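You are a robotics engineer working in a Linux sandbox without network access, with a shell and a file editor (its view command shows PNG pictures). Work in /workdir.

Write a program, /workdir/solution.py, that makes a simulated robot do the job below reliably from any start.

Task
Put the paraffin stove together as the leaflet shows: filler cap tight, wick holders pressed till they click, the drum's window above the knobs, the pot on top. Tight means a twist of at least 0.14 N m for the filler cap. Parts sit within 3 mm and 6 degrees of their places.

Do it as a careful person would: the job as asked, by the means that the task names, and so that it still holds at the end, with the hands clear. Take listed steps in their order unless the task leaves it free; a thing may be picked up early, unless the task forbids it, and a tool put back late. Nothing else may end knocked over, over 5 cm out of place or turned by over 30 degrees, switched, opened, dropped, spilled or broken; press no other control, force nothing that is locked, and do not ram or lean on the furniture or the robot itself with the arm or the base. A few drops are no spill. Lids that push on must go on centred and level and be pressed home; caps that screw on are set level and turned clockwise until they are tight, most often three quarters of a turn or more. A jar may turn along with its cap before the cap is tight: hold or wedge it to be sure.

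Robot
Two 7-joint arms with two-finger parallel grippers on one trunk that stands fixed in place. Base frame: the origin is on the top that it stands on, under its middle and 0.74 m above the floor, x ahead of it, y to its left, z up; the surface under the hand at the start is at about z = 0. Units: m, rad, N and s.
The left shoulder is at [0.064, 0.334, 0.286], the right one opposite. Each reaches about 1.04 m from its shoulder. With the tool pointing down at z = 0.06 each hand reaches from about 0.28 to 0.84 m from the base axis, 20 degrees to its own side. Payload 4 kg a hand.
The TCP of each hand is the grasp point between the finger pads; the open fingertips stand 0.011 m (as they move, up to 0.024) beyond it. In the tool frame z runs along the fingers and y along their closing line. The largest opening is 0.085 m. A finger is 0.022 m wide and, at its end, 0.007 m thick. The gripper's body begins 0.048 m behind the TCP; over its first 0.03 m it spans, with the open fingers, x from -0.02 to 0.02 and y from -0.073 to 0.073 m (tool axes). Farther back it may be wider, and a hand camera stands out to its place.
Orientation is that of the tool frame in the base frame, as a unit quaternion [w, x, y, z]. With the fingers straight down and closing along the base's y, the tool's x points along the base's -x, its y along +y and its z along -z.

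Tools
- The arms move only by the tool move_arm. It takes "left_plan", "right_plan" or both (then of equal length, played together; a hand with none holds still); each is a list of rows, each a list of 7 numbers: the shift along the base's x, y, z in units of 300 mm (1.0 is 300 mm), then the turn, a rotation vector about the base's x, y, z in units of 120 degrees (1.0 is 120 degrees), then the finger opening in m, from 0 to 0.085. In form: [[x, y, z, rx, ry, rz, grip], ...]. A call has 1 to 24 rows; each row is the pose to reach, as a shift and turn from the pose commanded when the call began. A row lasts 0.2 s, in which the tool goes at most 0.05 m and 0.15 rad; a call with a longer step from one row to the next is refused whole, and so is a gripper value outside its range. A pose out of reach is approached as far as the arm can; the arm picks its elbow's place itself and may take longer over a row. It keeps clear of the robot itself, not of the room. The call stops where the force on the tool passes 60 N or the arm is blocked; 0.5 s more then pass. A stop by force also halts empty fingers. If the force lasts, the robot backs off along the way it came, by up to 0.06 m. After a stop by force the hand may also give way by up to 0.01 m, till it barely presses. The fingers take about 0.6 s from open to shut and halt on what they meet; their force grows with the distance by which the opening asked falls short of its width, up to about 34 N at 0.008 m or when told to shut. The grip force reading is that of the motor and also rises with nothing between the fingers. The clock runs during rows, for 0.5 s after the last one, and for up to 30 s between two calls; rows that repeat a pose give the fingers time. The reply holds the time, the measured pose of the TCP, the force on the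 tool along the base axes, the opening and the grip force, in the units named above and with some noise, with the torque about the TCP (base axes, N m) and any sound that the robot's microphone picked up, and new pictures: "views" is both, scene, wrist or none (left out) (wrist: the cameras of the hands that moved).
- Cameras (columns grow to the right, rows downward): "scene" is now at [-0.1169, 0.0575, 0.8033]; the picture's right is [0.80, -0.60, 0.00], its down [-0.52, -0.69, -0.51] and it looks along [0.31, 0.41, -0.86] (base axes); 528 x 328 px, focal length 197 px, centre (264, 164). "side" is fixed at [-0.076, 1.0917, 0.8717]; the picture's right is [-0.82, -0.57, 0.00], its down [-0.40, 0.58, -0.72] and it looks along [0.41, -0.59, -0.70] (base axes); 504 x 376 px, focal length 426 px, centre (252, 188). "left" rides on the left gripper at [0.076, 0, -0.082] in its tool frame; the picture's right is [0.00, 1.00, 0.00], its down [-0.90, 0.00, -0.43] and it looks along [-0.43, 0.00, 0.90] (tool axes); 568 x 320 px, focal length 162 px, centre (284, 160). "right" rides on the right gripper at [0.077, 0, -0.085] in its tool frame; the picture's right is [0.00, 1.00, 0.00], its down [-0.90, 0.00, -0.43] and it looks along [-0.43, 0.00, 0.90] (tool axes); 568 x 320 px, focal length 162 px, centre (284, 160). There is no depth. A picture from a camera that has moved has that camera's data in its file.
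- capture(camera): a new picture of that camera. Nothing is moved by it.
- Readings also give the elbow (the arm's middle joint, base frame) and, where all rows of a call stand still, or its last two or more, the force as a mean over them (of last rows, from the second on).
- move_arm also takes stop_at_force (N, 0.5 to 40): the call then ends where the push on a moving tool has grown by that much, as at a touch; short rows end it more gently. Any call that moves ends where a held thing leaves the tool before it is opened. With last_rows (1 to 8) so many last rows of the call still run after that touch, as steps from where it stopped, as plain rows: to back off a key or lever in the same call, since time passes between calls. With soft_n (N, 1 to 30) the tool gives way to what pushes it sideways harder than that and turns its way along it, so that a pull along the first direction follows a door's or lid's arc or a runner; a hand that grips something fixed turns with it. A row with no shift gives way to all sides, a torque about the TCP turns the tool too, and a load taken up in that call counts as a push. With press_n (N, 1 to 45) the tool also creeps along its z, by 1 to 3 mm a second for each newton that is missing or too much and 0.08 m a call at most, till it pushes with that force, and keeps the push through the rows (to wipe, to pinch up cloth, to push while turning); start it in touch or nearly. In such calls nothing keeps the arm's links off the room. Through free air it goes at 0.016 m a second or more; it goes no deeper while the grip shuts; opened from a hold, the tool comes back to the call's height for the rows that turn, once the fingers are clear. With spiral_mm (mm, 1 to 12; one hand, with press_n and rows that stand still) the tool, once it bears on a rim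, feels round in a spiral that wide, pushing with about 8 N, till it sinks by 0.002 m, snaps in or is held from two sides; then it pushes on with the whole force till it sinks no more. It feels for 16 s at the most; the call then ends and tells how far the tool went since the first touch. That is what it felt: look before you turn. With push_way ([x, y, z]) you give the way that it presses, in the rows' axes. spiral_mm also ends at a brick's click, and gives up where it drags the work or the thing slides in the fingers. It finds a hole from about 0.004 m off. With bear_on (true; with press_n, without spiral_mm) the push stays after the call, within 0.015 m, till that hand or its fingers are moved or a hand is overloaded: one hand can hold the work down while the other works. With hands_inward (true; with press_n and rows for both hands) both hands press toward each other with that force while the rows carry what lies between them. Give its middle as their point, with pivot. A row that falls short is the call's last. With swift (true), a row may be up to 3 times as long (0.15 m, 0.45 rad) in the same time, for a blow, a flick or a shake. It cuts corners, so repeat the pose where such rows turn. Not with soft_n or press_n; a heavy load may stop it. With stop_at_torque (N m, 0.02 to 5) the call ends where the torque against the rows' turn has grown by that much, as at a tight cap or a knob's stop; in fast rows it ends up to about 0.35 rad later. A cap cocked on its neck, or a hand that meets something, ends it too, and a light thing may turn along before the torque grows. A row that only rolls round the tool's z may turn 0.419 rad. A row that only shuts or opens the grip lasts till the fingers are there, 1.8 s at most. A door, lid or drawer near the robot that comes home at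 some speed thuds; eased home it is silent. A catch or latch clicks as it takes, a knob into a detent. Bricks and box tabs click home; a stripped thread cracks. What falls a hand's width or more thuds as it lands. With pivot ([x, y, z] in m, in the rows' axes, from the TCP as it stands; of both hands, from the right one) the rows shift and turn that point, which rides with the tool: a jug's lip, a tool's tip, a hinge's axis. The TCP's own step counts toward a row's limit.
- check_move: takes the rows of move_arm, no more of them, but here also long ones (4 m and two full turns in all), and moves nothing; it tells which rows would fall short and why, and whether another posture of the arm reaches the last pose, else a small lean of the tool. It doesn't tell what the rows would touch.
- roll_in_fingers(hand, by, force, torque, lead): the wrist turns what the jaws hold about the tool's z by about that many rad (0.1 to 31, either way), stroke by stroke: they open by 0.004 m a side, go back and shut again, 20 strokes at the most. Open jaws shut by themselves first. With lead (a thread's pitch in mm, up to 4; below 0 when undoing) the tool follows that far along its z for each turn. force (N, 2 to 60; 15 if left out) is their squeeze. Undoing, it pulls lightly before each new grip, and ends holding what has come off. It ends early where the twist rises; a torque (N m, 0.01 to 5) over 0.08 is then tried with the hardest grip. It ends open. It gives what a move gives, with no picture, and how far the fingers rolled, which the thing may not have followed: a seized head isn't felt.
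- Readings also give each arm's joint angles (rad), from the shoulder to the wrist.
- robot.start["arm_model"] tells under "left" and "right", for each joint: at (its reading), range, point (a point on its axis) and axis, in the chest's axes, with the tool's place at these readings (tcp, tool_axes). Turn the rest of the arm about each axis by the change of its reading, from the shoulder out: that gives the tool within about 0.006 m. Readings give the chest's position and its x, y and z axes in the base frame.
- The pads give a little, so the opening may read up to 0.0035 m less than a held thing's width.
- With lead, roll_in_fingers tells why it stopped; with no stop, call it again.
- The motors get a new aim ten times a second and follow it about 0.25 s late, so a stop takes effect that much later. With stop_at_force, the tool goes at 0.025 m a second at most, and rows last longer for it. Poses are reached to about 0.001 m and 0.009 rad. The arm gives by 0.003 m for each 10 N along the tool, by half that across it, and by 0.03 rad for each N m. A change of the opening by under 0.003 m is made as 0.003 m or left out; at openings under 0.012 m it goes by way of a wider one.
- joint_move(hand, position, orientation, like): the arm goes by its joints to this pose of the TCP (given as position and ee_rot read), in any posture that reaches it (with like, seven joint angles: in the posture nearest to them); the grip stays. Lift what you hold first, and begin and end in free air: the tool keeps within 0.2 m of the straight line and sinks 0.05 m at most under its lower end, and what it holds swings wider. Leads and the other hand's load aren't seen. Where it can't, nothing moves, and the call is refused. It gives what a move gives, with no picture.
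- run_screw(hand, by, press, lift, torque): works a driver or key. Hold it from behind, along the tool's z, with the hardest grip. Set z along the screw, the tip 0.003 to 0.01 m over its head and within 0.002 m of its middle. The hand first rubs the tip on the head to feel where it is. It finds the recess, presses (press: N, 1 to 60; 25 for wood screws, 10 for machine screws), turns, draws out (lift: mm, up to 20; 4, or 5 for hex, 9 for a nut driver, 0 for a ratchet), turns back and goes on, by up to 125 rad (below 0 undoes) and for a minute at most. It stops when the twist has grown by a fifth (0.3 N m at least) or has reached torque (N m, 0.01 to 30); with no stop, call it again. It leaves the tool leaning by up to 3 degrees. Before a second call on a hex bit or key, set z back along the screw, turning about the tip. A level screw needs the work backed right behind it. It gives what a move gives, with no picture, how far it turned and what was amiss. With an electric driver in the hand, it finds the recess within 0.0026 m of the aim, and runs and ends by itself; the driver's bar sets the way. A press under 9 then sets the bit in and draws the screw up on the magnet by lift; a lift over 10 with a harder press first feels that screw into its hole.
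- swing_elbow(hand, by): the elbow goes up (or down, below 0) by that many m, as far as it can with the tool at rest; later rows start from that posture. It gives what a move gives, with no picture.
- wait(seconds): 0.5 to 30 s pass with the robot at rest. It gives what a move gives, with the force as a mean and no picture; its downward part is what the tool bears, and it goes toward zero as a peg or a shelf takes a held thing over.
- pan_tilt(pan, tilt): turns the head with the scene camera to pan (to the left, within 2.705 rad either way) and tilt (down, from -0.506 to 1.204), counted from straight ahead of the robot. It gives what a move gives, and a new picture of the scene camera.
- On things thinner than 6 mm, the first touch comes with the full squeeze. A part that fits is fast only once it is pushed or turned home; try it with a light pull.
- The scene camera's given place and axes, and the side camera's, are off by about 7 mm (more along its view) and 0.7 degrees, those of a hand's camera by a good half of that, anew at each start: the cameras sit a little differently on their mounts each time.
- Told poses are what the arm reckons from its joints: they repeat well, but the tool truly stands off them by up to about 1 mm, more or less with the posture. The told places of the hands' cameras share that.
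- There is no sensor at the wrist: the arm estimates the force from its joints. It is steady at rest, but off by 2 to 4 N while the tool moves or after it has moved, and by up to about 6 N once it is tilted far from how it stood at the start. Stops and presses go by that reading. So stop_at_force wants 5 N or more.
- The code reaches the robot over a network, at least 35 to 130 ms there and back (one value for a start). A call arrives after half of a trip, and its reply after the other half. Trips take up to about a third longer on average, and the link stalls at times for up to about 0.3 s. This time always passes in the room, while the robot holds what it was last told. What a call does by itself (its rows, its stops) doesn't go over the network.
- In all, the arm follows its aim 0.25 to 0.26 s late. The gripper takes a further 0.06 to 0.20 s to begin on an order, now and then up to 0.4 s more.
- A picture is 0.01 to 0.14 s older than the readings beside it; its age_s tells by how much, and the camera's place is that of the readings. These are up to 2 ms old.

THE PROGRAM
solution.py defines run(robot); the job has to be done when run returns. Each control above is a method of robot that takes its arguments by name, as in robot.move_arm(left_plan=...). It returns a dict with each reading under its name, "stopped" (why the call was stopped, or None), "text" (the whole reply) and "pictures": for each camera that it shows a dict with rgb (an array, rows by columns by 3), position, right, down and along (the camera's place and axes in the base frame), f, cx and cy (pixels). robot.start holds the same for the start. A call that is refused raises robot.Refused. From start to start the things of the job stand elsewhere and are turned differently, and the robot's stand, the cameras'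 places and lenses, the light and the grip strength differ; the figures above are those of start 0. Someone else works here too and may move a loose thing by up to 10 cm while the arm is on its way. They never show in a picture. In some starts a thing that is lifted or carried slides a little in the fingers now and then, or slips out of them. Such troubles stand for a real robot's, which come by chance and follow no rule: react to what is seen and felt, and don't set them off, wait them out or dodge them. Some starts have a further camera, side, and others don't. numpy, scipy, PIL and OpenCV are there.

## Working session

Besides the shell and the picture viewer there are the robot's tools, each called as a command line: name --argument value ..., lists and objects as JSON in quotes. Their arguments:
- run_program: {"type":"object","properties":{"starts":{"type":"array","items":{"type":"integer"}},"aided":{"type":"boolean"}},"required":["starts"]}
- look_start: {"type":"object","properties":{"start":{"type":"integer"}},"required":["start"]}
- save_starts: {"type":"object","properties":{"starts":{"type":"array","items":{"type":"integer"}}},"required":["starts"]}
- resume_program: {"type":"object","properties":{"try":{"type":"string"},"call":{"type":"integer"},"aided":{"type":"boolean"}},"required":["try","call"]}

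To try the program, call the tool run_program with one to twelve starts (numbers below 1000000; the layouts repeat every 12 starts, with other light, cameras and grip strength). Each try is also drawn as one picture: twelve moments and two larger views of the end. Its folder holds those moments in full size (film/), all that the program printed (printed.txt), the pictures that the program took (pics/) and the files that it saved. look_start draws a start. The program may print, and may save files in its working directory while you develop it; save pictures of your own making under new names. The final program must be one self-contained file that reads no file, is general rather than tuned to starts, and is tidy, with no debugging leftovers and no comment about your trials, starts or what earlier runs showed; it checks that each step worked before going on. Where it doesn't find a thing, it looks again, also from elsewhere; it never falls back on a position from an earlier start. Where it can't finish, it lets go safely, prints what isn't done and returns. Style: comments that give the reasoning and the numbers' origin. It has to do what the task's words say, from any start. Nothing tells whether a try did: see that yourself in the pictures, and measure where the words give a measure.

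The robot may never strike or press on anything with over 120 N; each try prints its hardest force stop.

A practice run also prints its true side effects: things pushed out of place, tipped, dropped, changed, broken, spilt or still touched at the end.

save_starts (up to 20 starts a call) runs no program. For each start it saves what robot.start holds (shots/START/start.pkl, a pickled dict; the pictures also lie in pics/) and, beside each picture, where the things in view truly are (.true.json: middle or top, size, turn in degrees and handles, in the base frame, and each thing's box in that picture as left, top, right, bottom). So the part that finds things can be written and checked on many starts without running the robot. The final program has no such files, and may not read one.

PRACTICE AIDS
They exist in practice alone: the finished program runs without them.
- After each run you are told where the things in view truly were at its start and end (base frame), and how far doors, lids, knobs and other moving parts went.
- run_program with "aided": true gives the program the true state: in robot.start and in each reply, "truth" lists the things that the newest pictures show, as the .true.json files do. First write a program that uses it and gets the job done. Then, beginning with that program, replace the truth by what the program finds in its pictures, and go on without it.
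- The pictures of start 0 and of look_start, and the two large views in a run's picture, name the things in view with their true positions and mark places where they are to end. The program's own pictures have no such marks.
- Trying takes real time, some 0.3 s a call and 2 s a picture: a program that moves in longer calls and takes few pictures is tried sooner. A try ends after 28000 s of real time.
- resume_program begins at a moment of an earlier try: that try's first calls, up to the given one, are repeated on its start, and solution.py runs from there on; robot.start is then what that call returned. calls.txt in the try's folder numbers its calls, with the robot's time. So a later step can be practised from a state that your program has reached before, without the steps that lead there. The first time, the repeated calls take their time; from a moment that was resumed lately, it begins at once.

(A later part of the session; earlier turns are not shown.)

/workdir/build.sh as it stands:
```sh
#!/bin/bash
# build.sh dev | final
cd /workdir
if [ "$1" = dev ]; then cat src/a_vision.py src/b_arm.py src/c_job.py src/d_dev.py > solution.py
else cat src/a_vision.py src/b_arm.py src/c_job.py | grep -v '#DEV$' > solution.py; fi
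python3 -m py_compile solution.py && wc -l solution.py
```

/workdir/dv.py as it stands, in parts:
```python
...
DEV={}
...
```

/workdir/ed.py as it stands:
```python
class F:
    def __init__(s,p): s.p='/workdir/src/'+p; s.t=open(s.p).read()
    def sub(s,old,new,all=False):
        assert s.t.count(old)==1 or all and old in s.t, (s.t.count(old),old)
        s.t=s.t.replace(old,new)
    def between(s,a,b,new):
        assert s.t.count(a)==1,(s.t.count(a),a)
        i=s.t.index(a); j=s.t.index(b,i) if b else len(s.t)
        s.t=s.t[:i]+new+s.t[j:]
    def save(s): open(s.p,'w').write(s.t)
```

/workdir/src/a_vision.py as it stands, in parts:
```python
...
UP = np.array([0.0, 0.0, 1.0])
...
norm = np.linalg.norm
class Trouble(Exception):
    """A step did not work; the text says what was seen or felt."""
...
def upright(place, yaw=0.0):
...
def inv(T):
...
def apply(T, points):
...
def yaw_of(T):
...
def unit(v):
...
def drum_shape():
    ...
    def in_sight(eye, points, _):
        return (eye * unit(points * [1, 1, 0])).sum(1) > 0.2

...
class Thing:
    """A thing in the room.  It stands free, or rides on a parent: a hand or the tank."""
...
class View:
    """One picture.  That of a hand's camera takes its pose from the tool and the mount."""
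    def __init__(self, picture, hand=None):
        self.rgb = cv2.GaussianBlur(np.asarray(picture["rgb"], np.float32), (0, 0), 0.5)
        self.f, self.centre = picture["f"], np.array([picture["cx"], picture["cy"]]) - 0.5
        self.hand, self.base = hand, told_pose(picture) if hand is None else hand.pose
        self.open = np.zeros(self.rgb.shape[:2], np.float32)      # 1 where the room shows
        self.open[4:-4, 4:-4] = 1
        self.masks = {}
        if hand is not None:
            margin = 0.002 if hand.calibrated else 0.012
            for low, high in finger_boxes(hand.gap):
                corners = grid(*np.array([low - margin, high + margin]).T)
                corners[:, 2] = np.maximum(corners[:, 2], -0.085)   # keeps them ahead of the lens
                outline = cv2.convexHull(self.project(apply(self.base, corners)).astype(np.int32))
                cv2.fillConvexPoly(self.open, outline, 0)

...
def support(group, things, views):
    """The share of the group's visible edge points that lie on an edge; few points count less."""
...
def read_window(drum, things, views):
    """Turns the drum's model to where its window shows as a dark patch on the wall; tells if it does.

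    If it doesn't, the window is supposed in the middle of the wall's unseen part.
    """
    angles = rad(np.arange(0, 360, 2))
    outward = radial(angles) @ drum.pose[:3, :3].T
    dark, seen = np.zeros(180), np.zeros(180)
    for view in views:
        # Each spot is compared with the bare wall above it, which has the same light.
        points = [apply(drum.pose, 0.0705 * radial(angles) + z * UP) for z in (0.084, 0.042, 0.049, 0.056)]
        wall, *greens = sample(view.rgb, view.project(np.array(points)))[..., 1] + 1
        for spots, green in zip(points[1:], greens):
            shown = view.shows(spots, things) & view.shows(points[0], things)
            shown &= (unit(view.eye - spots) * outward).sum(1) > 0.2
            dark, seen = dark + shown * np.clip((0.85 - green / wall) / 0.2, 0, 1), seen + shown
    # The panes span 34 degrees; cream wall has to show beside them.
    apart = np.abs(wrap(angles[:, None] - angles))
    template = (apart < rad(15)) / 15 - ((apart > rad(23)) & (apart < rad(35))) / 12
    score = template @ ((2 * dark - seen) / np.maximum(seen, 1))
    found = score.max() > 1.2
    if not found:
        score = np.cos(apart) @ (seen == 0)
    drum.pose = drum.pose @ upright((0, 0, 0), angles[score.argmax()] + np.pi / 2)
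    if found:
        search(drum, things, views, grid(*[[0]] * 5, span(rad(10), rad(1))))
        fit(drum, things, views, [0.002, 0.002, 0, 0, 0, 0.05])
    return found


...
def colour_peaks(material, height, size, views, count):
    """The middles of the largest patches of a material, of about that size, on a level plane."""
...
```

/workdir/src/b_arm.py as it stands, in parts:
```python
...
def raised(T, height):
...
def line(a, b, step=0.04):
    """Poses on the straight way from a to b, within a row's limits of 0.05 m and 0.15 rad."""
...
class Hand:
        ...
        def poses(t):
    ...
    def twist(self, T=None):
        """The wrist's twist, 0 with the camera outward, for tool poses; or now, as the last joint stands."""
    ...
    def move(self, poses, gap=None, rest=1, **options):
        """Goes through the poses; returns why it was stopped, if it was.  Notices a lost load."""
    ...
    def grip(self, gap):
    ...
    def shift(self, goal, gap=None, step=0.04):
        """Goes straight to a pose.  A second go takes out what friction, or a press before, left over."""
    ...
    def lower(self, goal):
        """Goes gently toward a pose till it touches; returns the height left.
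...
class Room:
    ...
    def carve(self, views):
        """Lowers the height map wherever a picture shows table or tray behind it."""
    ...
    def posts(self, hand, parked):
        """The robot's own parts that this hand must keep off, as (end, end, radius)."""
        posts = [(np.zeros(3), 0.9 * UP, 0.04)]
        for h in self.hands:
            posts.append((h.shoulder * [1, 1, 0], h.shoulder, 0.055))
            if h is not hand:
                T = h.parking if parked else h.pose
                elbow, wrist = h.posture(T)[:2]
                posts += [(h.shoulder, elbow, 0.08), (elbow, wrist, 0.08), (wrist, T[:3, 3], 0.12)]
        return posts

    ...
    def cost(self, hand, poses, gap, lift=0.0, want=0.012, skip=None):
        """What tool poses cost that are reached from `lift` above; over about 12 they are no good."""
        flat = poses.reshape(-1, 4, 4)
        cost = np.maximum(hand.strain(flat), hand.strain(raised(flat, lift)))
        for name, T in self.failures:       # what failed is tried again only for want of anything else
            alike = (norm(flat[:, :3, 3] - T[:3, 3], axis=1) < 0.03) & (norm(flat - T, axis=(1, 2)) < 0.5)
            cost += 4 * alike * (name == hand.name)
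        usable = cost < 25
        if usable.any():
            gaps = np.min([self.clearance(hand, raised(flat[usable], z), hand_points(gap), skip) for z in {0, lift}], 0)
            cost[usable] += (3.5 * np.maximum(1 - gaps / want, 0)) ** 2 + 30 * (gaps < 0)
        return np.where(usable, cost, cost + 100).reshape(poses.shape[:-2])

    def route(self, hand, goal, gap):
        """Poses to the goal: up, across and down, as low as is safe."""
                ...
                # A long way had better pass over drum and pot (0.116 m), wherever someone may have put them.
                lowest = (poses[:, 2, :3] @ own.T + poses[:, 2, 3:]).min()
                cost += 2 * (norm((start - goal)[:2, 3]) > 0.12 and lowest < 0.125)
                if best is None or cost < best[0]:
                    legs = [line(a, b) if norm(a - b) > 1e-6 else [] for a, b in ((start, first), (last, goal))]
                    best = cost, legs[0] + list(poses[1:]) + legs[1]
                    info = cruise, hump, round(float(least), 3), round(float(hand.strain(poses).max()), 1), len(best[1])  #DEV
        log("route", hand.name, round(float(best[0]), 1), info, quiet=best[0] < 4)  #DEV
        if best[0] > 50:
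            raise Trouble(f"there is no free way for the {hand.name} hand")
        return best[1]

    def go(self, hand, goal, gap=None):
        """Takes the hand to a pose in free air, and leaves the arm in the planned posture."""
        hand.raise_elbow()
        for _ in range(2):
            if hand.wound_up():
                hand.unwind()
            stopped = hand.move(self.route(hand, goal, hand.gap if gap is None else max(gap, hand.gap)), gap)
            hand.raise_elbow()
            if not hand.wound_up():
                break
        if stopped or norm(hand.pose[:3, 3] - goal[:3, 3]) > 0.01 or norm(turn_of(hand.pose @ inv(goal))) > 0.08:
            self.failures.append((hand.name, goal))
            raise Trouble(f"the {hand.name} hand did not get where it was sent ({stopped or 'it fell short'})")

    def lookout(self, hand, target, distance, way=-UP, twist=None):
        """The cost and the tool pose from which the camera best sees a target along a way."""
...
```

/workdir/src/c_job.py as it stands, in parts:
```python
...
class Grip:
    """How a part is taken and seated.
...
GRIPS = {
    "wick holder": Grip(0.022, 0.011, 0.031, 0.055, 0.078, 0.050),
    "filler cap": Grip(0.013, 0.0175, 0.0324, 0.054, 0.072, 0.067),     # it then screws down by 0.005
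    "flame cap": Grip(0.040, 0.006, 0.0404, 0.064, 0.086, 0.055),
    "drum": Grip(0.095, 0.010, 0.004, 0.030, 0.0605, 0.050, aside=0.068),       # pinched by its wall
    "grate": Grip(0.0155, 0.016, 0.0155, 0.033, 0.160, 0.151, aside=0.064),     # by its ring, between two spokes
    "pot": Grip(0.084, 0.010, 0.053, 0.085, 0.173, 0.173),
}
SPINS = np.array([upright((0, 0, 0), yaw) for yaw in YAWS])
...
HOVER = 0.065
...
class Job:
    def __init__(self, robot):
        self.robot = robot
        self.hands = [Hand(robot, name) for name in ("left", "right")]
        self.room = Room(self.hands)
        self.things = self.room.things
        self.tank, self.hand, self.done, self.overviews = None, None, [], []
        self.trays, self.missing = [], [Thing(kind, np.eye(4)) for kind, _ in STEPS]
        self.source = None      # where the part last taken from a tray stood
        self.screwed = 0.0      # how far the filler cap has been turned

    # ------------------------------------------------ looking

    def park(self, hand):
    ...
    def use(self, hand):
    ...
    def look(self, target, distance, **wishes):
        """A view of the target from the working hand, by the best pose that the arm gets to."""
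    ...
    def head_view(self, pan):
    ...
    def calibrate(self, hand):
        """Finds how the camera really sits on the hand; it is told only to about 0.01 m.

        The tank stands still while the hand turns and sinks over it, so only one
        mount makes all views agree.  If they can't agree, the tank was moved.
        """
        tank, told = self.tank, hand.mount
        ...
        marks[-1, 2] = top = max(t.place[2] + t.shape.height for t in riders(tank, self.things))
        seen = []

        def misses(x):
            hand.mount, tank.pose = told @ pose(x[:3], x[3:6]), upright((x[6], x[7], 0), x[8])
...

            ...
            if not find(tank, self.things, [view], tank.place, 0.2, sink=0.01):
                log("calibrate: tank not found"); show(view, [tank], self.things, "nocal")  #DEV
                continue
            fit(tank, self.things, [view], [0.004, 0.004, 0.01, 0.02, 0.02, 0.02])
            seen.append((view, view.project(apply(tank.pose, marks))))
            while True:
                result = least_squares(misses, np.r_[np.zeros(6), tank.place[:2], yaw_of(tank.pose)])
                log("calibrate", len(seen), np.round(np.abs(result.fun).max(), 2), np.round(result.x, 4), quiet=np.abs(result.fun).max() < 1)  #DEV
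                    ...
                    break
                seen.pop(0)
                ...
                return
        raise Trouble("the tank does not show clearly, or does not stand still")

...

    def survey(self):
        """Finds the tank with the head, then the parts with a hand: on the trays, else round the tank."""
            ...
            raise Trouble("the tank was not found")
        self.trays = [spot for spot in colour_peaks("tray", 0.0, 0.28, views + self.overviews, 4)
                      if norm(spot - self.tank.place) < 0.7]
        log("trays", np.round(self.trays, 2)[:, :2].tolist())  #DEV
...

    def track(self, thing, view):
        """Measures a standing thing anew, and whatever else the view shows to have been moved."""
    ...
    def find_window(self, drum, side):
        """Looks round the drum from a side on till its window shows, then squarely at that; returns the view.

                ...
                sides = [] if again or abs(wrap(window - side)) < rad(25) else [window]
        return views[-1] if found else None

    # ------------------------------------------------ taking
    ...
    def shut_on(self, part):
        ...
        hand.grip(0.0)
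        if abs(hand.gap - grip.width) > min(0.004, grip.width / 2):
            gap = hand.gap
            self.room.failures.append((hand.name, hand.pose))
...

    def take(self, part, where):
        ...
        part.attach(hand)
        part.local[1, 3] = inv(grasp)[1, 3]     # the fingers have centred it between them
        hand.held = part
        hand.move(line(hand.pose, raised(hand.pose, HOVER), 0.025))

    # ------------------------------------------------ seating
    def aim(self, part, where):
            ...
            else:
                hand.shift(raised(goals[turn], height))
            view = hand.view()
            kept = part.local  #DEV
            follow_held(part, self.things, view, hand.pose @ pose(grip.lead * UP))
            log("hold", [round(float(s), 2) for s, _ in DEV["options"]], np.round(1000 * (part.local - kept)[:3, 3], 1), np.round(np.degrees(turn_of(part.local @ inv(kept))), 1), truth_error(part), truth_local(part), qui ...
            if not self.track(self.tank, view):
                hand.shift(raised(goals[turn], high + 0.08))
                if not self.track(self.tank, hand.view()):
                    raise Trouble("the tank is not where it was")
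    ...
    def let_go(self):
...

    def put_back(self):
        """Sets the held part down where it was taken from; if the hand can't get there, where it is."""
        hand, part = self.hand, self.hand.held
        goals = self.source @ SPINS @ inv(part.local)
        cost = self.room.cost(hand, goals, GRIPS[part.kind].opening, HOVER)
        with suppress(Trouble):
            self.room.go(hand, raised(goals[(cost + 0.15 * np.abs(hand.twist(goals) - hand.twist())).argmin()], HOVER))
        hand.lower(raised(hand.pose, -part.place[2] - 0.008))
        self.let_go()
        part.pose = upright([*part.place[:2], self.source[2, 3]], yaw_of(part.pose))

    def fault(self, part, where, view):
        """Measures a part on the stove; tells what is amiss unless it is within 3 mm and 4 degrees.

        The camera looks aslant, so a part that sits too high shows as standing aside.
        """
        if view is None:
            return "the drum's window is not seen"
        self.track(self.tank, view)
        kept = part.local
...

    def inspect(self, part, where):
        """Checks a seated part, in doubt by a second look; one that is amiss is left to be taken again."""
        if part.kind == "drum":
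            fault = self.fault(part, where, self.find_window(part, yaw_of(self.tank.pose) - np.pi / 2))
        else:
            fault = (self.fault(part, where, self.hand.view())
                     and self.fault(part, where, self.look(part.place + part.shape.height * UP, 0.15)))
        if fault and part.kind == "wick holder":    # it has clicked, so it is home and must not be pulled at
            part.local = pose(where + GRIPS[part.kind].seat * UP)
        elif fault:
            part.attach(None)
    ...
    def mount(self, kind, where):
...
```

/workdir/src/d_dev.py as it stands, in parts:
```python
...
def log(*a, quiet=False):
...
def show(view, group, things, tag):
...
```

```bash
cd /workdir && cat > t_e.py <<'E'
from ed import F
f=F('a_vision.py')
f.sub('''                corners[:, 2] = np.maximum(corners[:, 2], -0.085)   # keeps them ahead of the lens
''','''                depth = apply(inv(hand.mount), corners)[:, 2]
                corners[:, 2] += np.maximum(0.008 - depth, 0) / hand.mount[2, 2]      # keeps them ahead of the lens
''')
f.sub("return (eye * unit(points * [1, 1, 0])).sum(1) > 0.2","return (eye * unit(points * [1, 1, 0])).sum(1) > 0.15")
f.sub("shown &= (unit(view.eye - spots) * outward).sum(1) > 0.2","shown &= (unit(view.eye - spots) * outward).sum(1) > 0.1")
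f.save()
f=F('b_arm.py')
f.sub("posts += [(h.shoulder, elbow, 0.08), (elbow","posts += [(h.shoulder, elbow, 0.06), (elbow")
f.sub('''            alike = (norm(flat[:, :3, 3] - T[:3, 3], axis=1) < 0.03) & (norm(flat - T, axis=(1, 2)) < 0.5)
''','''            alike = (norm(flat[:, :2, 3] - T[:2, 3], axis=1) < 0.03) & (norm(flat - T, axis=(1, 2)) < 0.5)
''')
f.sub('''        if best[0] > 50:
            raise''','''        if best[0] > 50:
            self.failures.append((hand.name, goal))
            raise''')
f.sub("self.route(hand, goal, hand.gap if gap is None else max(gap, hand.gap))","self.route(hand, goal, gap or hand.gap)")
f.save()
f=F('c_job.py')
f.sub('''    "grate": Grip(0.0155, 0.016, 0.0155, 0.033, 0.160, 0.151, aside=0.064),     # by its ring, between two spokes
''','''    "grate": Grip(0.014, 0.0125, 0.053, 0.072, 0.160, 0.151),       # the fingers wedge between its spokes
''')
f.sub('''        if abs(hand.gap - grip.width) > min(0.004, grip.width / 2):
''','''        # Leaning fingers wedge between the grate's spokes farther out.
        if abs(hand.gap - grip.width) > (0.012 if part.kind == "grate" else min(0.004, grip.width / 2)):
''')
f.sub('''        part.local[1, 3] = inv(grasp)[1, 3]     # the fingers have centred it between them
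''','''        part.local[1, 3] = inv(grasp)[1, 3]     # the fingers have centred it between them
        if part.kind == "grate":                # and set the grate square to themselves
            part.local = inv(GRIPS[part.kind].poses([0])[0][0, 0])
''')
f.sub('''            else:
                hand.shift(raised(goals[turn], height))
            view = hand.view()
''','''            elif height == low and hand.lower(raised(goals[turn], low)) > 0.003:
                self.put_back()
                raise Trouble(f"the {part.kind} met something above its seat")
            else:
                hand.shift(raised(goals[turn], height))
            view = hand.view()
''')
f.sub('''            if not self.track(self.tank, view):
                hand.shift(raised(goals[turn], high + 0.08))
''','''            if support([part], self.things, [view]) < (0.3 if part.shape.radius < 0.0205 else 0.45):    # brass shows less
                self.put_back()
                raise Trouble(f"the {part.kind} has come askew in the fingers")
            if not self.track(self.tank, view):
                hand.shift(raised(goals[turn], high + 0.08))
''')
f.between("    def put_back(self):","    def fault(self",'''    def put_back(self):
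        """Sets the held part down where it was taken from; if the hand can't get there, where it is.

        It may hang lower than is thought, so it is carried high.
        """
        hand, part, high = self.hand, self.hand.held, 2 * HOVER
        hand.move(line(hand.pose, raised(hand.pose, HOVER)))
        goals = self.source @ SPINS @ inv(part.local)
        cost = self.room.cost(hand, goals, GRIPS[part.kind].opening, high)
        with suppress(Trouble):
            self.room.go(hand, raised(goals[(cost + 0.15 * np.abs(hand.twist(goals) - hand.twist())).argmin()], high))
        if hand.held:
            hand.lower(raised(hand.pose, -part.place[2] - 0.008))
            self.let_go()
            part.pose = upright([*part.place[:2], self.source[2, 3]], yaw_of(part.pose))

''')
f.sub('''        if view is None:
            return "the drum's window is not seen"
''','')
f.between('''        if part.kind == "drum":
            fault = self.fault(''','''        if fault and part.kind == "wick''','''        if part.kind == "drum":
            kept, known = part.local, self.window_seen
            self.find_window(part, yaw_of(self.tank.pose) - np.pi / 2)
            if known and not self.window_seen:      # bare wall all round bears out what was seen before
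                part.local = kept
        fault = (self.fault(part, where, self.hand.view())
                 and self.fault(part, where, self.look(part.place + part.shape.height * UP, 0.15)))
''')
f.sub('''then squarely at that; returns the view.''','''then squarely at that.''')
f.sub('''        return views[-1] if found else None
''','''        self.window_seen = found
''')
f.sub('''        self.screwed = 0.0      # how far the filler cap has been turned
''','''        self.screwed = 0.0      # how far the filler cap has been turned
        self.window_seen = False
''')
f.between('''    def survey(self):''','''        self.trays = [spot''','''    def find_tank(self):
        """Looks for teal with the head, and at each such patch with a hand; returns the pictures."""
        views = [View(p, next((h for h in self.hands if h.name == name), None))
                 for name, p in self.robot.start["pictures"].items()]
        self.room.carve(views)
        for pans in ((-0.7, 0.7), (1.5, 0.5, -0.5, -1.5)):
            for hand in self.hands:
                self.park(hand)
            views += [self.head_view(pan) for pan in pans]
            self.room.carve(views)
            for place in colour_peaks("teal", 0.05, 0.18, views, 3):
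                self.tank = Thing("tank", upright(place * [1, 1, 0]))
                self.things[:] = [self.tank]
                try:
                    self.use(min(self.hands, key=lambda h: self.room.lookout(h, place, 0.3)[0] + norm(h.shoulder - place)))
                    return views + self.overviews
                except Trouble as trouble:
                    print(f"At a teal patch: {trouble}.")
            self.things.clear()
            views = []
        raise Trouble("the tank was not found")

    def survey(self):
        """Finds the tank, the trays round it and the parts."""
        views = self.find_tank()
''')
f.sub('''colour_peaks("tray", 0.0, 0.28, views + self.overviews, 4)
                      if norm(spot - self.tank.place) < 0.7]''','''colour_peaks("tray", 0.0, 0.28, views, 4) if norm(spot - self.tank.place) < 0.7]''')
f.sub('''        seen = []

        def misses''','''        seen, blind = [], 0

        def misses''')
f.sub('''                log("calibrate: tank not found"); show(view, [tank], self.things, "nocal")  #DEV
                continue
''','''                log("calibrate: tank not found"); show(view, [tank], self.things, "nocal")  #DEV
                blind += 1
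                if blind > 2 + 2 * len(seen):
                    break
                continue
''')
f.sub('''        raise Trouble("the tank does not show clearly, or does not stand still")''','''        hand.mount = told
        raise Trouble("the tank does not show clearly, or does not stand still")''')
f.save()
E
python3 t_e.py && ./build.sh dev && python3 t_win2.py | awk '{print}' | tail -45 && python3 t_plan.py
```

```text
1704 solution.py
018_start8/o/078_win aspect  -65 elev  46 False err 114.1 0.79
018_start8/o/080_win aspect  133 elev  47 False err -47.9 0.72
018_start8/o/082_win aspect -127 elev  56 False err 52.0 0.72
018_start8/o/084_win aspect -178 elev  56 False err 2.0 0.67
018_start8/o/093_win aspect   63 elev  47 False err -118.0 0.77
018_start8/o/095_win aspect  -66 elev  47 False err 114.0 0.76
018_start8/o/097_win aspect  131 elev  47 False err -49.9 0.57
018_start8/o/099_win aspect -128 elev  56 False err 52.0 0.71
018_start8/o/101_win aspect -179 elev  56 False err 0.1 0.71
018_start8/o/110_win aspect   63 elev  47 False err -116.6 0.73
018_start8/o/112_win aspect  -67 elev  47 False err 113.4 0.72
018_start8/o/114_win aspect  132 elev  46 False err -48.5 0.62
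018_start8/o/116_win aspect -128 elev  56 False err 51.4 0.75
018_start8/o/118_win aspect -179 elev  56 False err -0.5 0.68
018_start8/o/126_win aspect  -16 elev  57 True err -0.0 0.87
018_start9/o/063_win aspect   -8 elev  56 True err 0.9 0.8
018_start9/o/070_win aspect  -13 elev  57 True err 1.4 0.74
019_start11/o/064_wi aspect   -5 elev  66 True err -0.4 0.78
019_start11/o/074_wi aspect    6 elev  46 True err -1.0 0.78
019_start2/o/074_win aspect  -14 elev  77 True err -6.4 0.67
019_start2/o/076_win aspect   34 elev  46 True err 0.3 0.82
019_start2/o/078_win aspect   15 elev  46 True err 0.4 0.82
019_start2/o/085_win aspect   -3 elev  55 True err 0.3 0.88
019_start8/o/063_win aspect  -20 elev  57 True err 1.7 0.81
019_start8/o/071_win aspect  -16 elev  57 True err 1.2 0.83
020_start11/o/066_wi aspect   -5 elev  67 True err -0.2 0.78
020_start11/o/073_wi aspect    3 elev  56 True err -0.9 0.84
020_start12/o/062_wi aspect  -12 elev  57 True err -0.5 0.94
020_start12/o/069_wi aspect   -4 elev  46 True err 0.1 0.93
020_start15/o/066_wi aspect   -5 elev  56 True err -1.0 0.85
020_start15/o/073_wi aspect  -19 elev  47 True err -0.6 0.82
020_start16/o/062_wi aspect   84 elev  47 False err -95.7 0.78
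020_start16/o/064_wi aspect  114 elev  48 False err -65.7 0.7
020_start16/o/066_wi aspect   15 elev  49 True err -0.2 0.95
020_start16/o/073_wi aspect   16 elev  67 True err -0.4 0.89
020_start4/o/063_win aspect   84 elev  47 False err -95.7 0.81
020_start4/o/065_win aspect  114 elev  48 False err -67.7 0.75
020_start4/o/067_win aspect   16 elev  49 True err -0.4 0.93
020_start4/o/074_win aspect   -0 elev  75 True err 0.0 0.89
020_start4/o/076_win aspect   62 elev  46 False err -118.6 0.88
020_start4/o/078_win aspect  -71 elev  75 False err 109.2 0.87
020_start4/o/080_win aspect  111 elev  48 False err -68.7 0.82
020_start4/o/082_win aspect -136 elev  46 False err 45.2 0.73
020_start4/o/084_win aspect -180 elev  56 False err -0.8 0.8
020_start4/o/092_win aspect   21 elev  68 True err -0.2 0.87
0 [[0.33, 0.4]] [20, 41] l2/10 l2/10 l6/20 l0/0 [l4 0 120] l0/0 l0/0 l1/10 l0/0 l5/0 l0/0 10s
1 [[0.3, 0.44]] [20, 37] l2/10 l2/10 l6/20 l0/10 [l4 10 120] l0/0 l0/0 l1/10 l0/0 l5/0 l0/0 10s
2 [[0.27, -0.06]] [37, 20] l2/10 l3/10 l3/10 l2/20 [l4 0 120] l0/0 l0/0 l1/10 l0/0 r6/0 r0/0 12s
3 [[0.35, 0.47]] [20, 37] l2/10 l2/10 l4/10 l0/0 [l4 0 120] l0/0 l0/0 l0/0 l0/0 l5/0 l0/0 9s
4 [[0.49, 0.01]] [38, 41] l2/10 l2/10 r4/10 r1/10 [r4 0 120] r0/0 r0/0 r0/0 r7/30 r12/30 r0/10 14s
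5 [[0.31, 0.43]] [20, 37] l2/10 l2/10 l4/0 l0/0 [l4 0 120] l0/0 l0/0 l0/0 l0/0 l5/0 l0/0 11s
6 [[0.29, 0.46]] [20, 37] l2/10 l2/10 l6/20 l0/0 [l4 0 120] l0/0 l0/0 l0/0 l0/0 l5/0 l0/0 10s
7 [[0.29, -0.04]] [37, 20] l2/10 l3/10 l3/10 l2/20 [l4 0 120] l0/0 l0/0 l1/10 l0/0 r6/0 r0/0 12s
8 [[0.35, 0.43]] [20, 37] l2/10 l2/10 l5/20 l0/0 [l4 0 120] l0/0 l0/0 l0/0 l0/0 l5/0 l0/0 10s
9 [[0.32, 0.43]] [20, 37] l2/10 l2/10 l6/20 l0/0 [l4 0 120] l0/0 l0/0 l0/0 l0/0 l5/0 l0/0 10s
10 [[0.25, 0.43], [0.58, 0.27]] [20, 37] l2/10 l2/10 l7/20 l1/20 [l6 20 90] l0/0 l1/10 l1/10 l0/0 l5/0 l0/0 9s
11 [[0.3, 0.09]] [37, 37] l2/10 r4/20 l4/10 l0/0 [l4 0 120] l0/0 l1/10 l0/0 l0/0 l8/10 l0/0 14s
```

```bash
cd /workdir && sed -i 's/return (eye \* unit(points \* \[1, 1, 0\])).sum(1) > 0.15/return (eye * unit(points * [1, 1, 0])).sum(1) > 0.1/' src/a_vision.py && python3 t_win2.py | awk '$5>64 || ($6=="True" && ($8>1.5 || $8<-1.5))'; ./build.sh dev
```

```text
013_start2/o/068_win aspect    0 elev  65 True err -1.1 0.8
015_start11/o/052_wi aspect   -7 elev  67 True err 1.0 0.85
015_start4/o/054_win aspect  164 elev 103 False err 26.3 0.51
015_start4/o/056_win aspect  164 elev 103 False err 26.3 0.49
015_start4/o/058_win aspect  163 elev 103 False err 26.3 0.52
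015_start4/o/061_win aspect  163 elev 103 False err -149.7 0.45
015_start4/o/063_win aspect   56 elev  49 True err -1.7 0.82
015_start4/o/065_win aspect  162 elev 101 False err 24.3 0.54
015_start4/o/067_win aspect  161 elev 102 False err 24.3 0.51
015_start4/o/077_win aspect -103 elev  68 False err 76.9 0.83
015_start4/o/079_win aspect  118 elev  70 False err -61.0 0.8
018_start7/o/062_win aspect  -21 elev  77 False err 158.3 0.84
018_start7/o/071_win aspect   10 elev  66 True err 1.0 0.82
019_start11/o/064_wi aspect   -5 elev  66 True err -0.4 0.78
019_start2/o/074_win aspect  -14 elev  77 True err 0.4 0.72
019_start8/o/063_win aspect  -20 elev  57 True err 1.7 0.81
020_start11/o/066_wi aspect   -5 elev  67 True err -0.2 0.78
020_start16/o/073_wi aspect   16 elev  67 True err -0.4 0.89
020_start4/o/074_win aspect   -0 elev  75 True err 0.0 0.89
020_start4/o/078_win aspect  -71 elev  75 False err 109.2 0.87
020_start4/o/092_win aspect   21 elev  68 True err -0.2 0.87
1704 solution.py
```

run_program --starts '[7,13,14,28,17,18,20,21]' --aided true

```text
start 7: the program ran to its end; ended at 617 s after 360 calls; force stops 0; side effects: none; picture: runs/021_start7/film.png
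truly, at the start (base frame, m): stove tank middle [0.242, 0.008, 0.039], turned -63.0 degrees; flame cap middle [0.269, -0.23, 0.034], turned -94.0 degrees; flame cap middle [0.264, -0.3, 0.034], turned -94.0 degrees; flame cap middle [0.259, -0.369, 0.034], turned -94.0 degrees; stove drum middle [0.351, 0.409, 0.061], turned -36.0 degrees; pot grate middle [0.221, 0.295, 0.017], turned -86.0 degrees; stone dizi pot middle [0.361, -0.349, 0.06], turned -94.0 degrees; wick holder middle [0.194, -0.225, 0.024], turned -94.0 degrees; wick holder middle [0.189, -0.294, 0.024], turned -94.0 degrees; wick holder middle [0.184, -0.364, 0.024], turned -94.0 degrees; filler cap middle [0.215, -0.424, 0.017], turned -94.0 degrees; stove leaflet middle [0.624, -0.072, 0.133], turned -90.0 degrees; right stove tray middle [0.317, -0.327, 0.007], turned -94.0 degrees; yellow t-shirt middle [0.151, -0.609, 0.033], its own corners (two of the hem, then the upper outer ends) [[0.087, -0.604, 0.001], [0.125, -0.614, 0.001], [0.176, -0.702, 0.001], [0.101, -0.53, 0.001]], the middle of its top edge [0.248, -0.625, 0.002], 22% lying open
truly, at the end (base frame, m): stove tank middle [0.243, 0.008, 0.039], turned -63.0 degrees; flame cap middle [0.267, 0.057, 0.083], turned -78.0 degrees; flame cap middle [0.203, 0.061, 0.083], turned -77.0 degrees; flame cap middle [0.233, 0.004, 0.083], turned -87.0 degrees; stove drum middle [0.234, 0.041, 0.105], turned -62.0 degrees; pot grate middle [0.234, 0.041, 0.162], turned -123.0 degrees; stone dizi pot middle [0.234, 0.041, 0.227], turned -28.0 degrees; wick holder middle [0.267, 0.058, 0.068], turned -97.0 degrees; wick holder middle [0.203, 0.061, 0.068], turned -87.0 degrees; wick holder middle [0.232, 0.004, 0.068], turned 143.0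 degrees; filler cap middle [0.292, -0.071, 0.073], turned 113.0 degrees; yellow t-shirt middle [0.151, -0.609, 0.033], its own corners (two of the hem, then the upper outer ends) [[0.087, -0.604, 0.001], [0.125, -0.614, 0.001], [0.176, -0.702, 0.001], [0.101, -0.53, 0.001]], the middle of its top edge [0.248, -0.625, 0.002], 22% lying open
Trying again: the left hand did not get where it was sent (it fell short).
Trying again: the filler cap did not go home.
The stove is together.

start 13: the program ran to its end; ended at 567 s after 331 calls; force stops 0; side effects: none; picture: runs/021_start13/film.png
truly, at the start (base frame, m): stove tank middle [0.307, 0.464, 0.039], turned -95.0 degrees; flame cap middle [0.301, 0.219, 0.034], turned -89.0 degrees; flame cap middle [0.302, 0.149, 0.034], turned -89.0 degrees; flame cap middle [0.303, 0.079, 0.034], turned -89.0 degrees; stove drum middle [0.392, 0.842, 0.061], turned -33.0 degrees; pot grate middle [0.268, 0.723, 0.017], turned -83.0 degrees; stone dizi pot middle [0.403, 0.108, 0.06], turned -89.0 degrees; wick holder middle [0.226, 0.218, 0.024], turned -89.0 degrees; wick holder middle [0.227, 0.148, 0.024], turned -89.0 degrees; wick holder middle [0.228, 0.078, 0.024], turned -89.0 degrees; filler cap middle [0.264, 0.021, 0.017], turned -89.0 degrees; right stove tray middle [0.358, 0.126, 0.007], turned -89.0 degrees; yellow t-shirt middle [0.201, -0.159, 0.033], its own corners (two of the hem, then the upper outer ends) [[0.137, -0.154, 0.001], [0.175, -0.164, 0.001], [0.226, -0.252, 0.001], [0.151, -0.08, 0.001]], the middle of its top edge [0.298, -0.175, 0.002], 22% lying open; stove leaflet middle [0.66, 0.4, 0.133], turned -91.0 degrees; left stove tray middle [0.351, 0.785, 0.007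], turned -83.0 degrees
truly, at the end (base frame, m): stove tank middle [0.307, 0.464, 0.039], turned -95.0 degrees; flame cap middle [0.295, 0.466, 0.083], turned -30.0 degrees; flame cap middle [0.302, 0.529, 0.083], turned -15.0 degrees; flame cap middle [0.353, 0.493, 0.083], turned -14.0 degrees; stove drum middle [0.317, 0.496, 0.105], turned -95.0 degrees; pot grate middle [0.317, 0.496, 0.162], turned -96.0 degrees; stone dizi pot middle [0.317, 0.497, 0.227], turned -25.0 degrees; wick holder middle [0.296, 0.466, 0.068], turned -54.0 degrees; wick holder middle [0.354, 0.493, 0.068], turned -65.0 degrees; wick holder middle [0.301, 0.529, 0.068], turned -3.0 degrees; filler cap middle [0.306, 0.37, 0.073], turned 156.0 degrees; left stove tray middle [0.351, 0.785, 0.007], turned -83.0 degrees; folded red t-shirt middle [0.151, -0.54, 0.01], turned -91.0 degrees
The stove is together.

start 14: the program ran to its end; ended at 698 s after 403 calls; force stops 0; side effects: none; picture: runs/021_start14/film.png
truly, at the start (base frame, m): stove tank middle [0.266, 0.004, 0.039], turned -106.0 degrees; flame cap middle [0.273, -0.226, 0.034], turned -92.0 degrees; flame cap middle [0.27, -0.295, 0.034], turned -92.0 degrees; flame cap middle [0.268, -0.365, 0.034], turned -92.0 degrees; stove drum middle [0.378, 0.405, 0.061], turned -44.0 degrees; pot grate middle [0.232, 0.313, 0.017], turned -94.0 degrees; stone dizi pot middle [0.369, -0.341, 0.06], turned -92.0 degrees; wick holder middle [0.198, -0.223, 0.024], turned -92.0 degrees; wick holder middle [0.196, -0.293, 0.024], turned -92.0 degrees; wick holder middle [0.193, -0.362, 0.024], turned -92.0 degrees; filler cap middle [0.226, -0.421, 0.017], turned -92.0 degrees; stove leaflet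 middle [0.629, -0.036, 0.133], turned -90.0 degrees; right stove tray middle [0.325, -0.32, 0.007], turned -92.0 degrees; yellow t-shirt middle [0.152, -0.609, 0.033], its own corners (two of the hem, then the upper outer ends) [[0.087, -0.604, 0.001], [0.125, -0.613, 0.001], [0.176, -0.702, 0.001], [0.102, -0.53, 0.001]], the middle of its top edge [0.248, -0.625, 0.002], 22% lying open
truly, at the end (base frame, m): stove tank middle [0.266, 0.003, 0.039], turned -106.0 degrees; flame cap middle [0.275, 0.069, 0.083], turned -79.0 degrees; flame cap middle [0.318, 0.023, 0.083], turned -69.0 degrees; flame cap middle [0.256, 0.007, 0.083], turned -139.0 degrees; stove drum middle [0.283, 0.033, 0.105], turned -107.0 degrees; pot grate middle [0.282, 0.033, 0.162], turned -106.0 degrees; stone dizi pot middle [0.282, 0.032, 0.227], turned -32.0 degrees; wick holder middle [0.318, 0.023, 0.068], turned -126.0 degrees; wick holder middle [0.274, 0.069, 0.068], turned -110.0 degrees; wick holder middle [0.256, 0.007, 0.068], turned 91.0 degrees; filler cap middle [0.247, -0.088, 0.073], turned 127.0 degrees; yellow t-shirt middle [0.152, -0.609, 0.033], its own corners (two of the hem, then the upper outer ends) [[0.087, -0.604, 0.001], [0.125, -0.613, 0.001], [0.176, -0.702, 0.001], [0.102, -0.53, 0.001]], the middle of its top edge [0.248, -0.625, 0.002], 22% lying open
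Trying again: the filler cap met something above its seat.
Trying again: the drum sits 0.6 mm and 9 degrees off.
The stove is together.

start 28: the program ran to its end; ended at 643 s after 362 calls; force stops 0; side effects: none; picture: runs/021_start28/film.png
truly, at the start (base frame, m): stove tank middle [0.51, 0.004, 0.039], turned 169.0 degrees; flame cap middle [0.294, 0.035, 0.034], turned -179.0 degrees; flame cap middle [0.224, 0.033, 0.034], turned -179.0 degrees; flame cap middle [0.155, 0.032, 0.034], turned -179.0 degrees; stove drum middle [0.883, -0.121, 0.061], turned -143.0 degrees; pot grate middle [0.814, 0.037, 0.017], turned 167.0 degrees; stone dizi pot middle [0.185, -0.067, 0.06], turned -179.0 degrees; wick holder middle [0.293, 0.11, 0.024], turned -179.0 degrees; wick holder middle [0.223, 0.108, 0.024], turned -179.0 degrees; wick holder middle [0.153, 0.107, 0.024], turned -179.0 degrees; filler cap middle [0.096, 0.071, 0.017], turned -179.0 degrees; stove leaflet middle [0.41, -0.328, 0.133], turned -180.0 degrees; right stove tray middle [0.202, -0.022, 0.007], turned -179.0 degrees
truly, at the end (base frame, m): stove tank middle [0.51, 0.004, 0.039], turned 169.0 degrees; flame cap middle [0.535, -0.046, 0.083], turned 160.0 degrees; flame cap middle [0.576, 0.002, 0.083], turned 150.0 degrees; flame cap middle [0.513, 0.015, 0.083], turned 140.0 degrees; stove drum middle [0.542, -0.009, 0.105], turned 168.0 degrees; pot grate middle [0.542, -0.009, 0.162], turned 170.0 degrees; stone dizi pot middle [0.542, -0.009, 0.227], turned 142.0 degrees; wick holder middle [0.534, -0.046, 0.068], turned -162.0 degrees; wick holder middle [0.576, 0.002, 0.068], turned 163.0 degrees; wick holder middle [0.513, 0.014, 0.068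], turned -170.0 degrees; filler cap middle [0.417, 0.014, 0.073], turned -30.0 degrees
The stove is together.

start 17: the program ran to its end; ended at 556 s after 330 calls; force stops 0; side effects: none; picture: runs/021_start17/film.png
truly, at the start (base frame, m): stove tank middle [0.31, 0.429, 0.039], turned -92.0 degrees; flame cap middle [0.302, 0.175, 0.034], turned -93.0 degrees; flame cap middle [0.297, 0.105, 0.034], turned -93.0 degrees; flame cap middle [0.293, 0.035, 0.034], turned -93.0 degrees; stove drum middle [0.409, 0.788, 0.061], turned -36.0 degrees; pot grate middle [0.278, 0.676, 0.017], turned -86.0 degrees; stone dizi pot middle [0.395, 0.057, 0.06], turned -93.0 degrees; wick holder middle [0.227, 0.179, 0.024], turned -93.0 degrees; wick holder middle [0.223, 0.109, 0.024], turned -93.0 degrees; wick holder middle [0.218, 0.04, 0.024], turned -93.0 degrees; filler cap middle [0.25, -0.02, 0.017], turned -93.0 degrees; right stove tray middle [0.351, 0.079, 0.007], turned -93.0 degrees; stove leaflet middle [0.659, 0.352, 0.133], turned -88.0 degrees; left stove tray middle [0.364, 0.733, 0.007], turned -86.0 degrees; yellow t-shirt middle [0.201, -0.209, 0.033], its own corners (two of the hem, then the upper outer ends) [[0.137, -0.204, 0.001], [0.175, -0.214, 0.001], [0.226, -0.302, 0.001], [0.151, -0.13, 0.001]], the middle of its top edge [0.298, -0.225, 0.002], 22% lying open
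truly, at the end (base frame, m): stove tank middle [0.31, 0.429, 0.039], turned -91.0 degrees; flame cap middle [0.299, 0.429, 0.083], turned -34.0 degrees; flame cap middle [0.3, 0.494, 0.083], turned -15.0 degrees; flame cap middle [0.355, 0.46, 0.083], turned -14.0 degrees; stove drum middle [0.317, 0.462, 0.105], turned -91.0 degrees; pot grate middle [0.318, 0.462, 0.162], turned -92.0 degrees; stone dizi pot middle [0.318, 0.461, 0.227], turned -26.0 degrees; wick holder middle [0.355, 0.461, 0.068], turned -54.0 degrees; wick holder middle [0.299, 0.43, 0.068], turned -13.0 degrees; wick holder middle [0.3, 0.494, 0.068], turned 25.0 degrees; filler cap middle [0.315, 0.336, 0.073], turned 156.0 degrees; left stove tray middle [0.364, 0.733, 0.007], turned -86.0 degrees; folded red t-shirt middle [0.151, -0.59, 0.01], turned -91.0 degrees
The stove is together.

start 18: the program ran to its end; ended at 537 s after 317 calls; force stops 0; side effects: none; picture: runs/021_start18/film.png
truly, at the start (base frame, m): stove tank middle [0.301, 0.457, 0.039], turned -80.0 degrees; flame cap middle [0.307, 0.218, 0.034], turned -87.0 degrees; flame cap middle [0.311, 0.148, 0.034], turned -87.0 degrees; flame cap middle [0.314, 0.078, 0.034], turned -87.0 degrees; stove drum middle [0.453, 0.824, 0.061], turned -43.0 degrees; pot grate middle [0.311, 0.727, 0.017], turned -93.0 degrees; stone dizi pot middle [0.413, 0.111, 0.06], turned -87.0 degrees; wick holder middle [0.232, 0.214, 0.024], turned -87.0 degrees; wick holder middle [0.236, 0.144, 0.024], turned -87.0 degrees; wick holder middle [0.239, 0.075, 0.024], turned -87.0 degrees; filler cap middle [0.277, 0.019, 0.017], turned -87.0 degrees; right stove tray middle [0.367, 0.128, 0.007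], turned -87.0 degrees; left stove tray middle [0.403, 0.774, 0.007], turned -93.0 degrees; yellow t-shirt middle [0.201, -0.159, 0.033], its own corners (two of the hem, then the upper outer ends) [[0.137, -0.154, 0.001], [0.175, -0.164, 0.001], [0.226, -0.252, 0.001], [0.151, -0.08, 0.001]], the middle of its top edge [0.298, -0.175, 0.002], 22% lying open; stove leaflet middle [0.666, 0.396, 0.133], turned -91.0 degrees
truly, at the end (base frame, m): stove tank middle [0.302, 0.457, 0.039], turned -79.0 degrees; flame cap middle [0.291, 0.455, 0.083], turned -37.0 degrees; flame cap middle [0.278, 0.519, 0.083], turned -6.0 degrees; flame cap middle [0.339, 0.497, 0.083], turned -17.0 degrees; stove drum middle [0.303, 0.49, 0.105], turned -79.0 degrees; pot grate middle [0.304, 0.49, 0.162], turned -139.0 degrees; stone dizi pot middle [0.304, 0.49, 0.227], turned -26.0 degrees; wick holder middle [0.291, 0.456, 0.068], turned -37.0 degrees; wick holder middle [0.339, 0.497, 0.068], turned -47.0 degrees; wick holder middle [0.279, 0.519, 0.068], turned 20.0 degrees; filler cap middle [0.326, 0.367, 0.073], turned 153.0 degrees; left stove tray middle [0.403, 0.774, 0.007], turned -93.0 degrees; folded red t-shirt middle [0.151, -0.54, 0.01], turned -91.0 degrees
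The stove is together.

start 20: the program ran to its end; ended at 549 s after 320 calls; force stops 0; side effects: none; picture: runs/021_start20/film.png
truly, at the start (base frame, m): stove tank middle [0.359, 0.449, 0.039], turned -83.0 degrees; flame cap middle [0.309, 0.223, 0.034], turned -96.0 degrees; flame cap middle [0.302, 0.153, 0.034], turned -96.0 degrees; flame cap middle [0.295, 0.084, 0.034], turned -96.0 degrees; stove drum middle [0.404, 0.867, 0.061], turned -28.0 degrees; pot grate middle [0.291, 0.737, 0.017], turned -78.0 degrees; stone dizi pot middle [0.397, 0.102, 0.06], turned -96.0 degrees; wick holder middle [0.234, 0.23, 0.024], turned -96.0 degrees; wick holder middle [0.227, 0.161, 0.024], turned -96.0 degrees; wick holder middle [0.221, 0.091, 0.024], turned -96.0 degrees; filler cap middle [0.25, 0.031, 0.017], turned -96.0 degrees; stove leaflet middle [0.674, 0.355, 0.133], turned -89.0 degrees; right stove tray middle [0.354, 0.125, 0.007], turned -96.0 degrees; yellow t-shirt middle [0.201, -0.159, 0.033], its own corners (two of the hem, then the upper outer ends) [[0.137, -0.154, 0.001], [0.175, -0.164, 0.001], [0.226, -0.252, 0.001], [0.151, -0.08, 0.001]], the middle of its top edge [0.298, -0.175, 0.002], 22% lying open; left stove tray middle [0.368, 0.806, 0.007], turned -78.0 degrees
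truly, at the end (base frame, m): stove tank middle [0.359, 0.449, 0.039], turned -83.0 degrees; flame cap middle [0.348, 0.449, 0.083], turned -48.0 degrees; flame cap middle [0.341, 0.512, 0.083], turned -27.0 degrees; flame cap middle [0.399, 0.487, 0.083], turned -28.0 degrees; stove drum middle [0.363, 0.483, 0.105], turned -82.0 degrees; pot grate middle [0.363, 0.484, 0.162], turned -82.0 degrees; stone dizi pot middle [0.362, 0.484, 0.227], turned -38.0 degrees; wick holder middle [0.348, 0.448, 0.068], turned -177.0 degrees; wick holder middle [0.399, 0.487, 0.068], turned -48.0 degrees; wick holder middle [0.34, 0.512, 0.068], turned 13.0 degrees; filler cap middle [0.378, 0.357, 0.073], turned 143.0 degrees; left stove tray middle [0.368, 0.806, 0.007], turned -78.0 degrees; folded red t-shirt middle [0.151, -0.54, 0.01], turned -91.0 degrees
The stove is together.

start 21: the program ran to its end; ended at 565 s after 348 calls; force stops 0; side effects: none; picture: runs/021_start21/film.png
truly, at the start (base frame, m): stove tank middle [0.342, 0.458, 0.039], turned -86.0 degrees; flame cap middle [0.31, 0.228, 0.034], turned -93.0 degrees; flame cap middle [0.306, 0.158, 0.034], turned -93.0 degrees; flame cap middle [0.302, 0.089, 0.034], turned -93.0 degrees; stove drum middle [0.407, 0.821, 0.061], turned -41.0 degrees; pot grate middle [0.267, 0.72, 0.017], turned -91.0 degrees; stone dizi pot middle [0.404, 0.111, 0.06], turned -93.0 degrees; wick holder middle [0.235, 0.232, 0.024], turned -93.0 degrees; wick holder middle [0.231, 0.162, 0.024], turned -93.0 degrees; wick holder middle [0.228, 0.092, 0.024], turned -93.0 degrees; filler cap middle [0.259, 0.033, 0.017], turned -93.0 degrees; right stove tray middle [0.36, 0.132, 0.007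], turned -93.0 degrees; stove leaflet middle [0.676, 0.413, 0.133], turned -93.0 degrees; yellow t-shirt middle [0.201, -0.159, 0.033], its own corners (two of the hem, then the upper outer ends) [[0.137, -0.154, 0.001], [0.175, -0.164, 0.001], [0.226, -0.252, 0.001], [0.151, -0.08, 0.001]], the middle of its top edge [0.298, -0.175, 0.002], 22% lying open
truly, at the end (base frame, m): stove tank middle [0.342, 0.458, 0.039], turned -86.0 degrees; flame cap middle [0.331, 0.459, 0.083], turned -49.0 degrees; flame cap middle [0.326, 0.521, 0.083], turned -20.0 degrees; flame cap middle [0.383, 0.494, 0.083], turned -18.0 degrees; stove drum middle [0.347, 0.492, 0.105], turned -85.0 degrees; pot grate middle [0.347, 0.491, 0.162], turned -146.0 degrees; stone dizi pot middle [0.348, 0.491, 0.227], turned -28.0 degrees; wick holder middle [0.331, 0.458, 0.068], turned -153.0 degrees; wick holder middle [0.384, 0.494, 0.068], turned -48.0 degrees; wick holder middle [0.326, 0.522, 0.068], turned 2.0 degrees; filler cap middle [0.356, 0.366, 0.073], turned 152.0 degrees; left stove tray middle [0.358, 0.769, 0.007], turned -91.0 degrees; folded red t-shirt middle [0.151, -0.54, 0.01], turned -91.0 degrees
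The stove is together.
```

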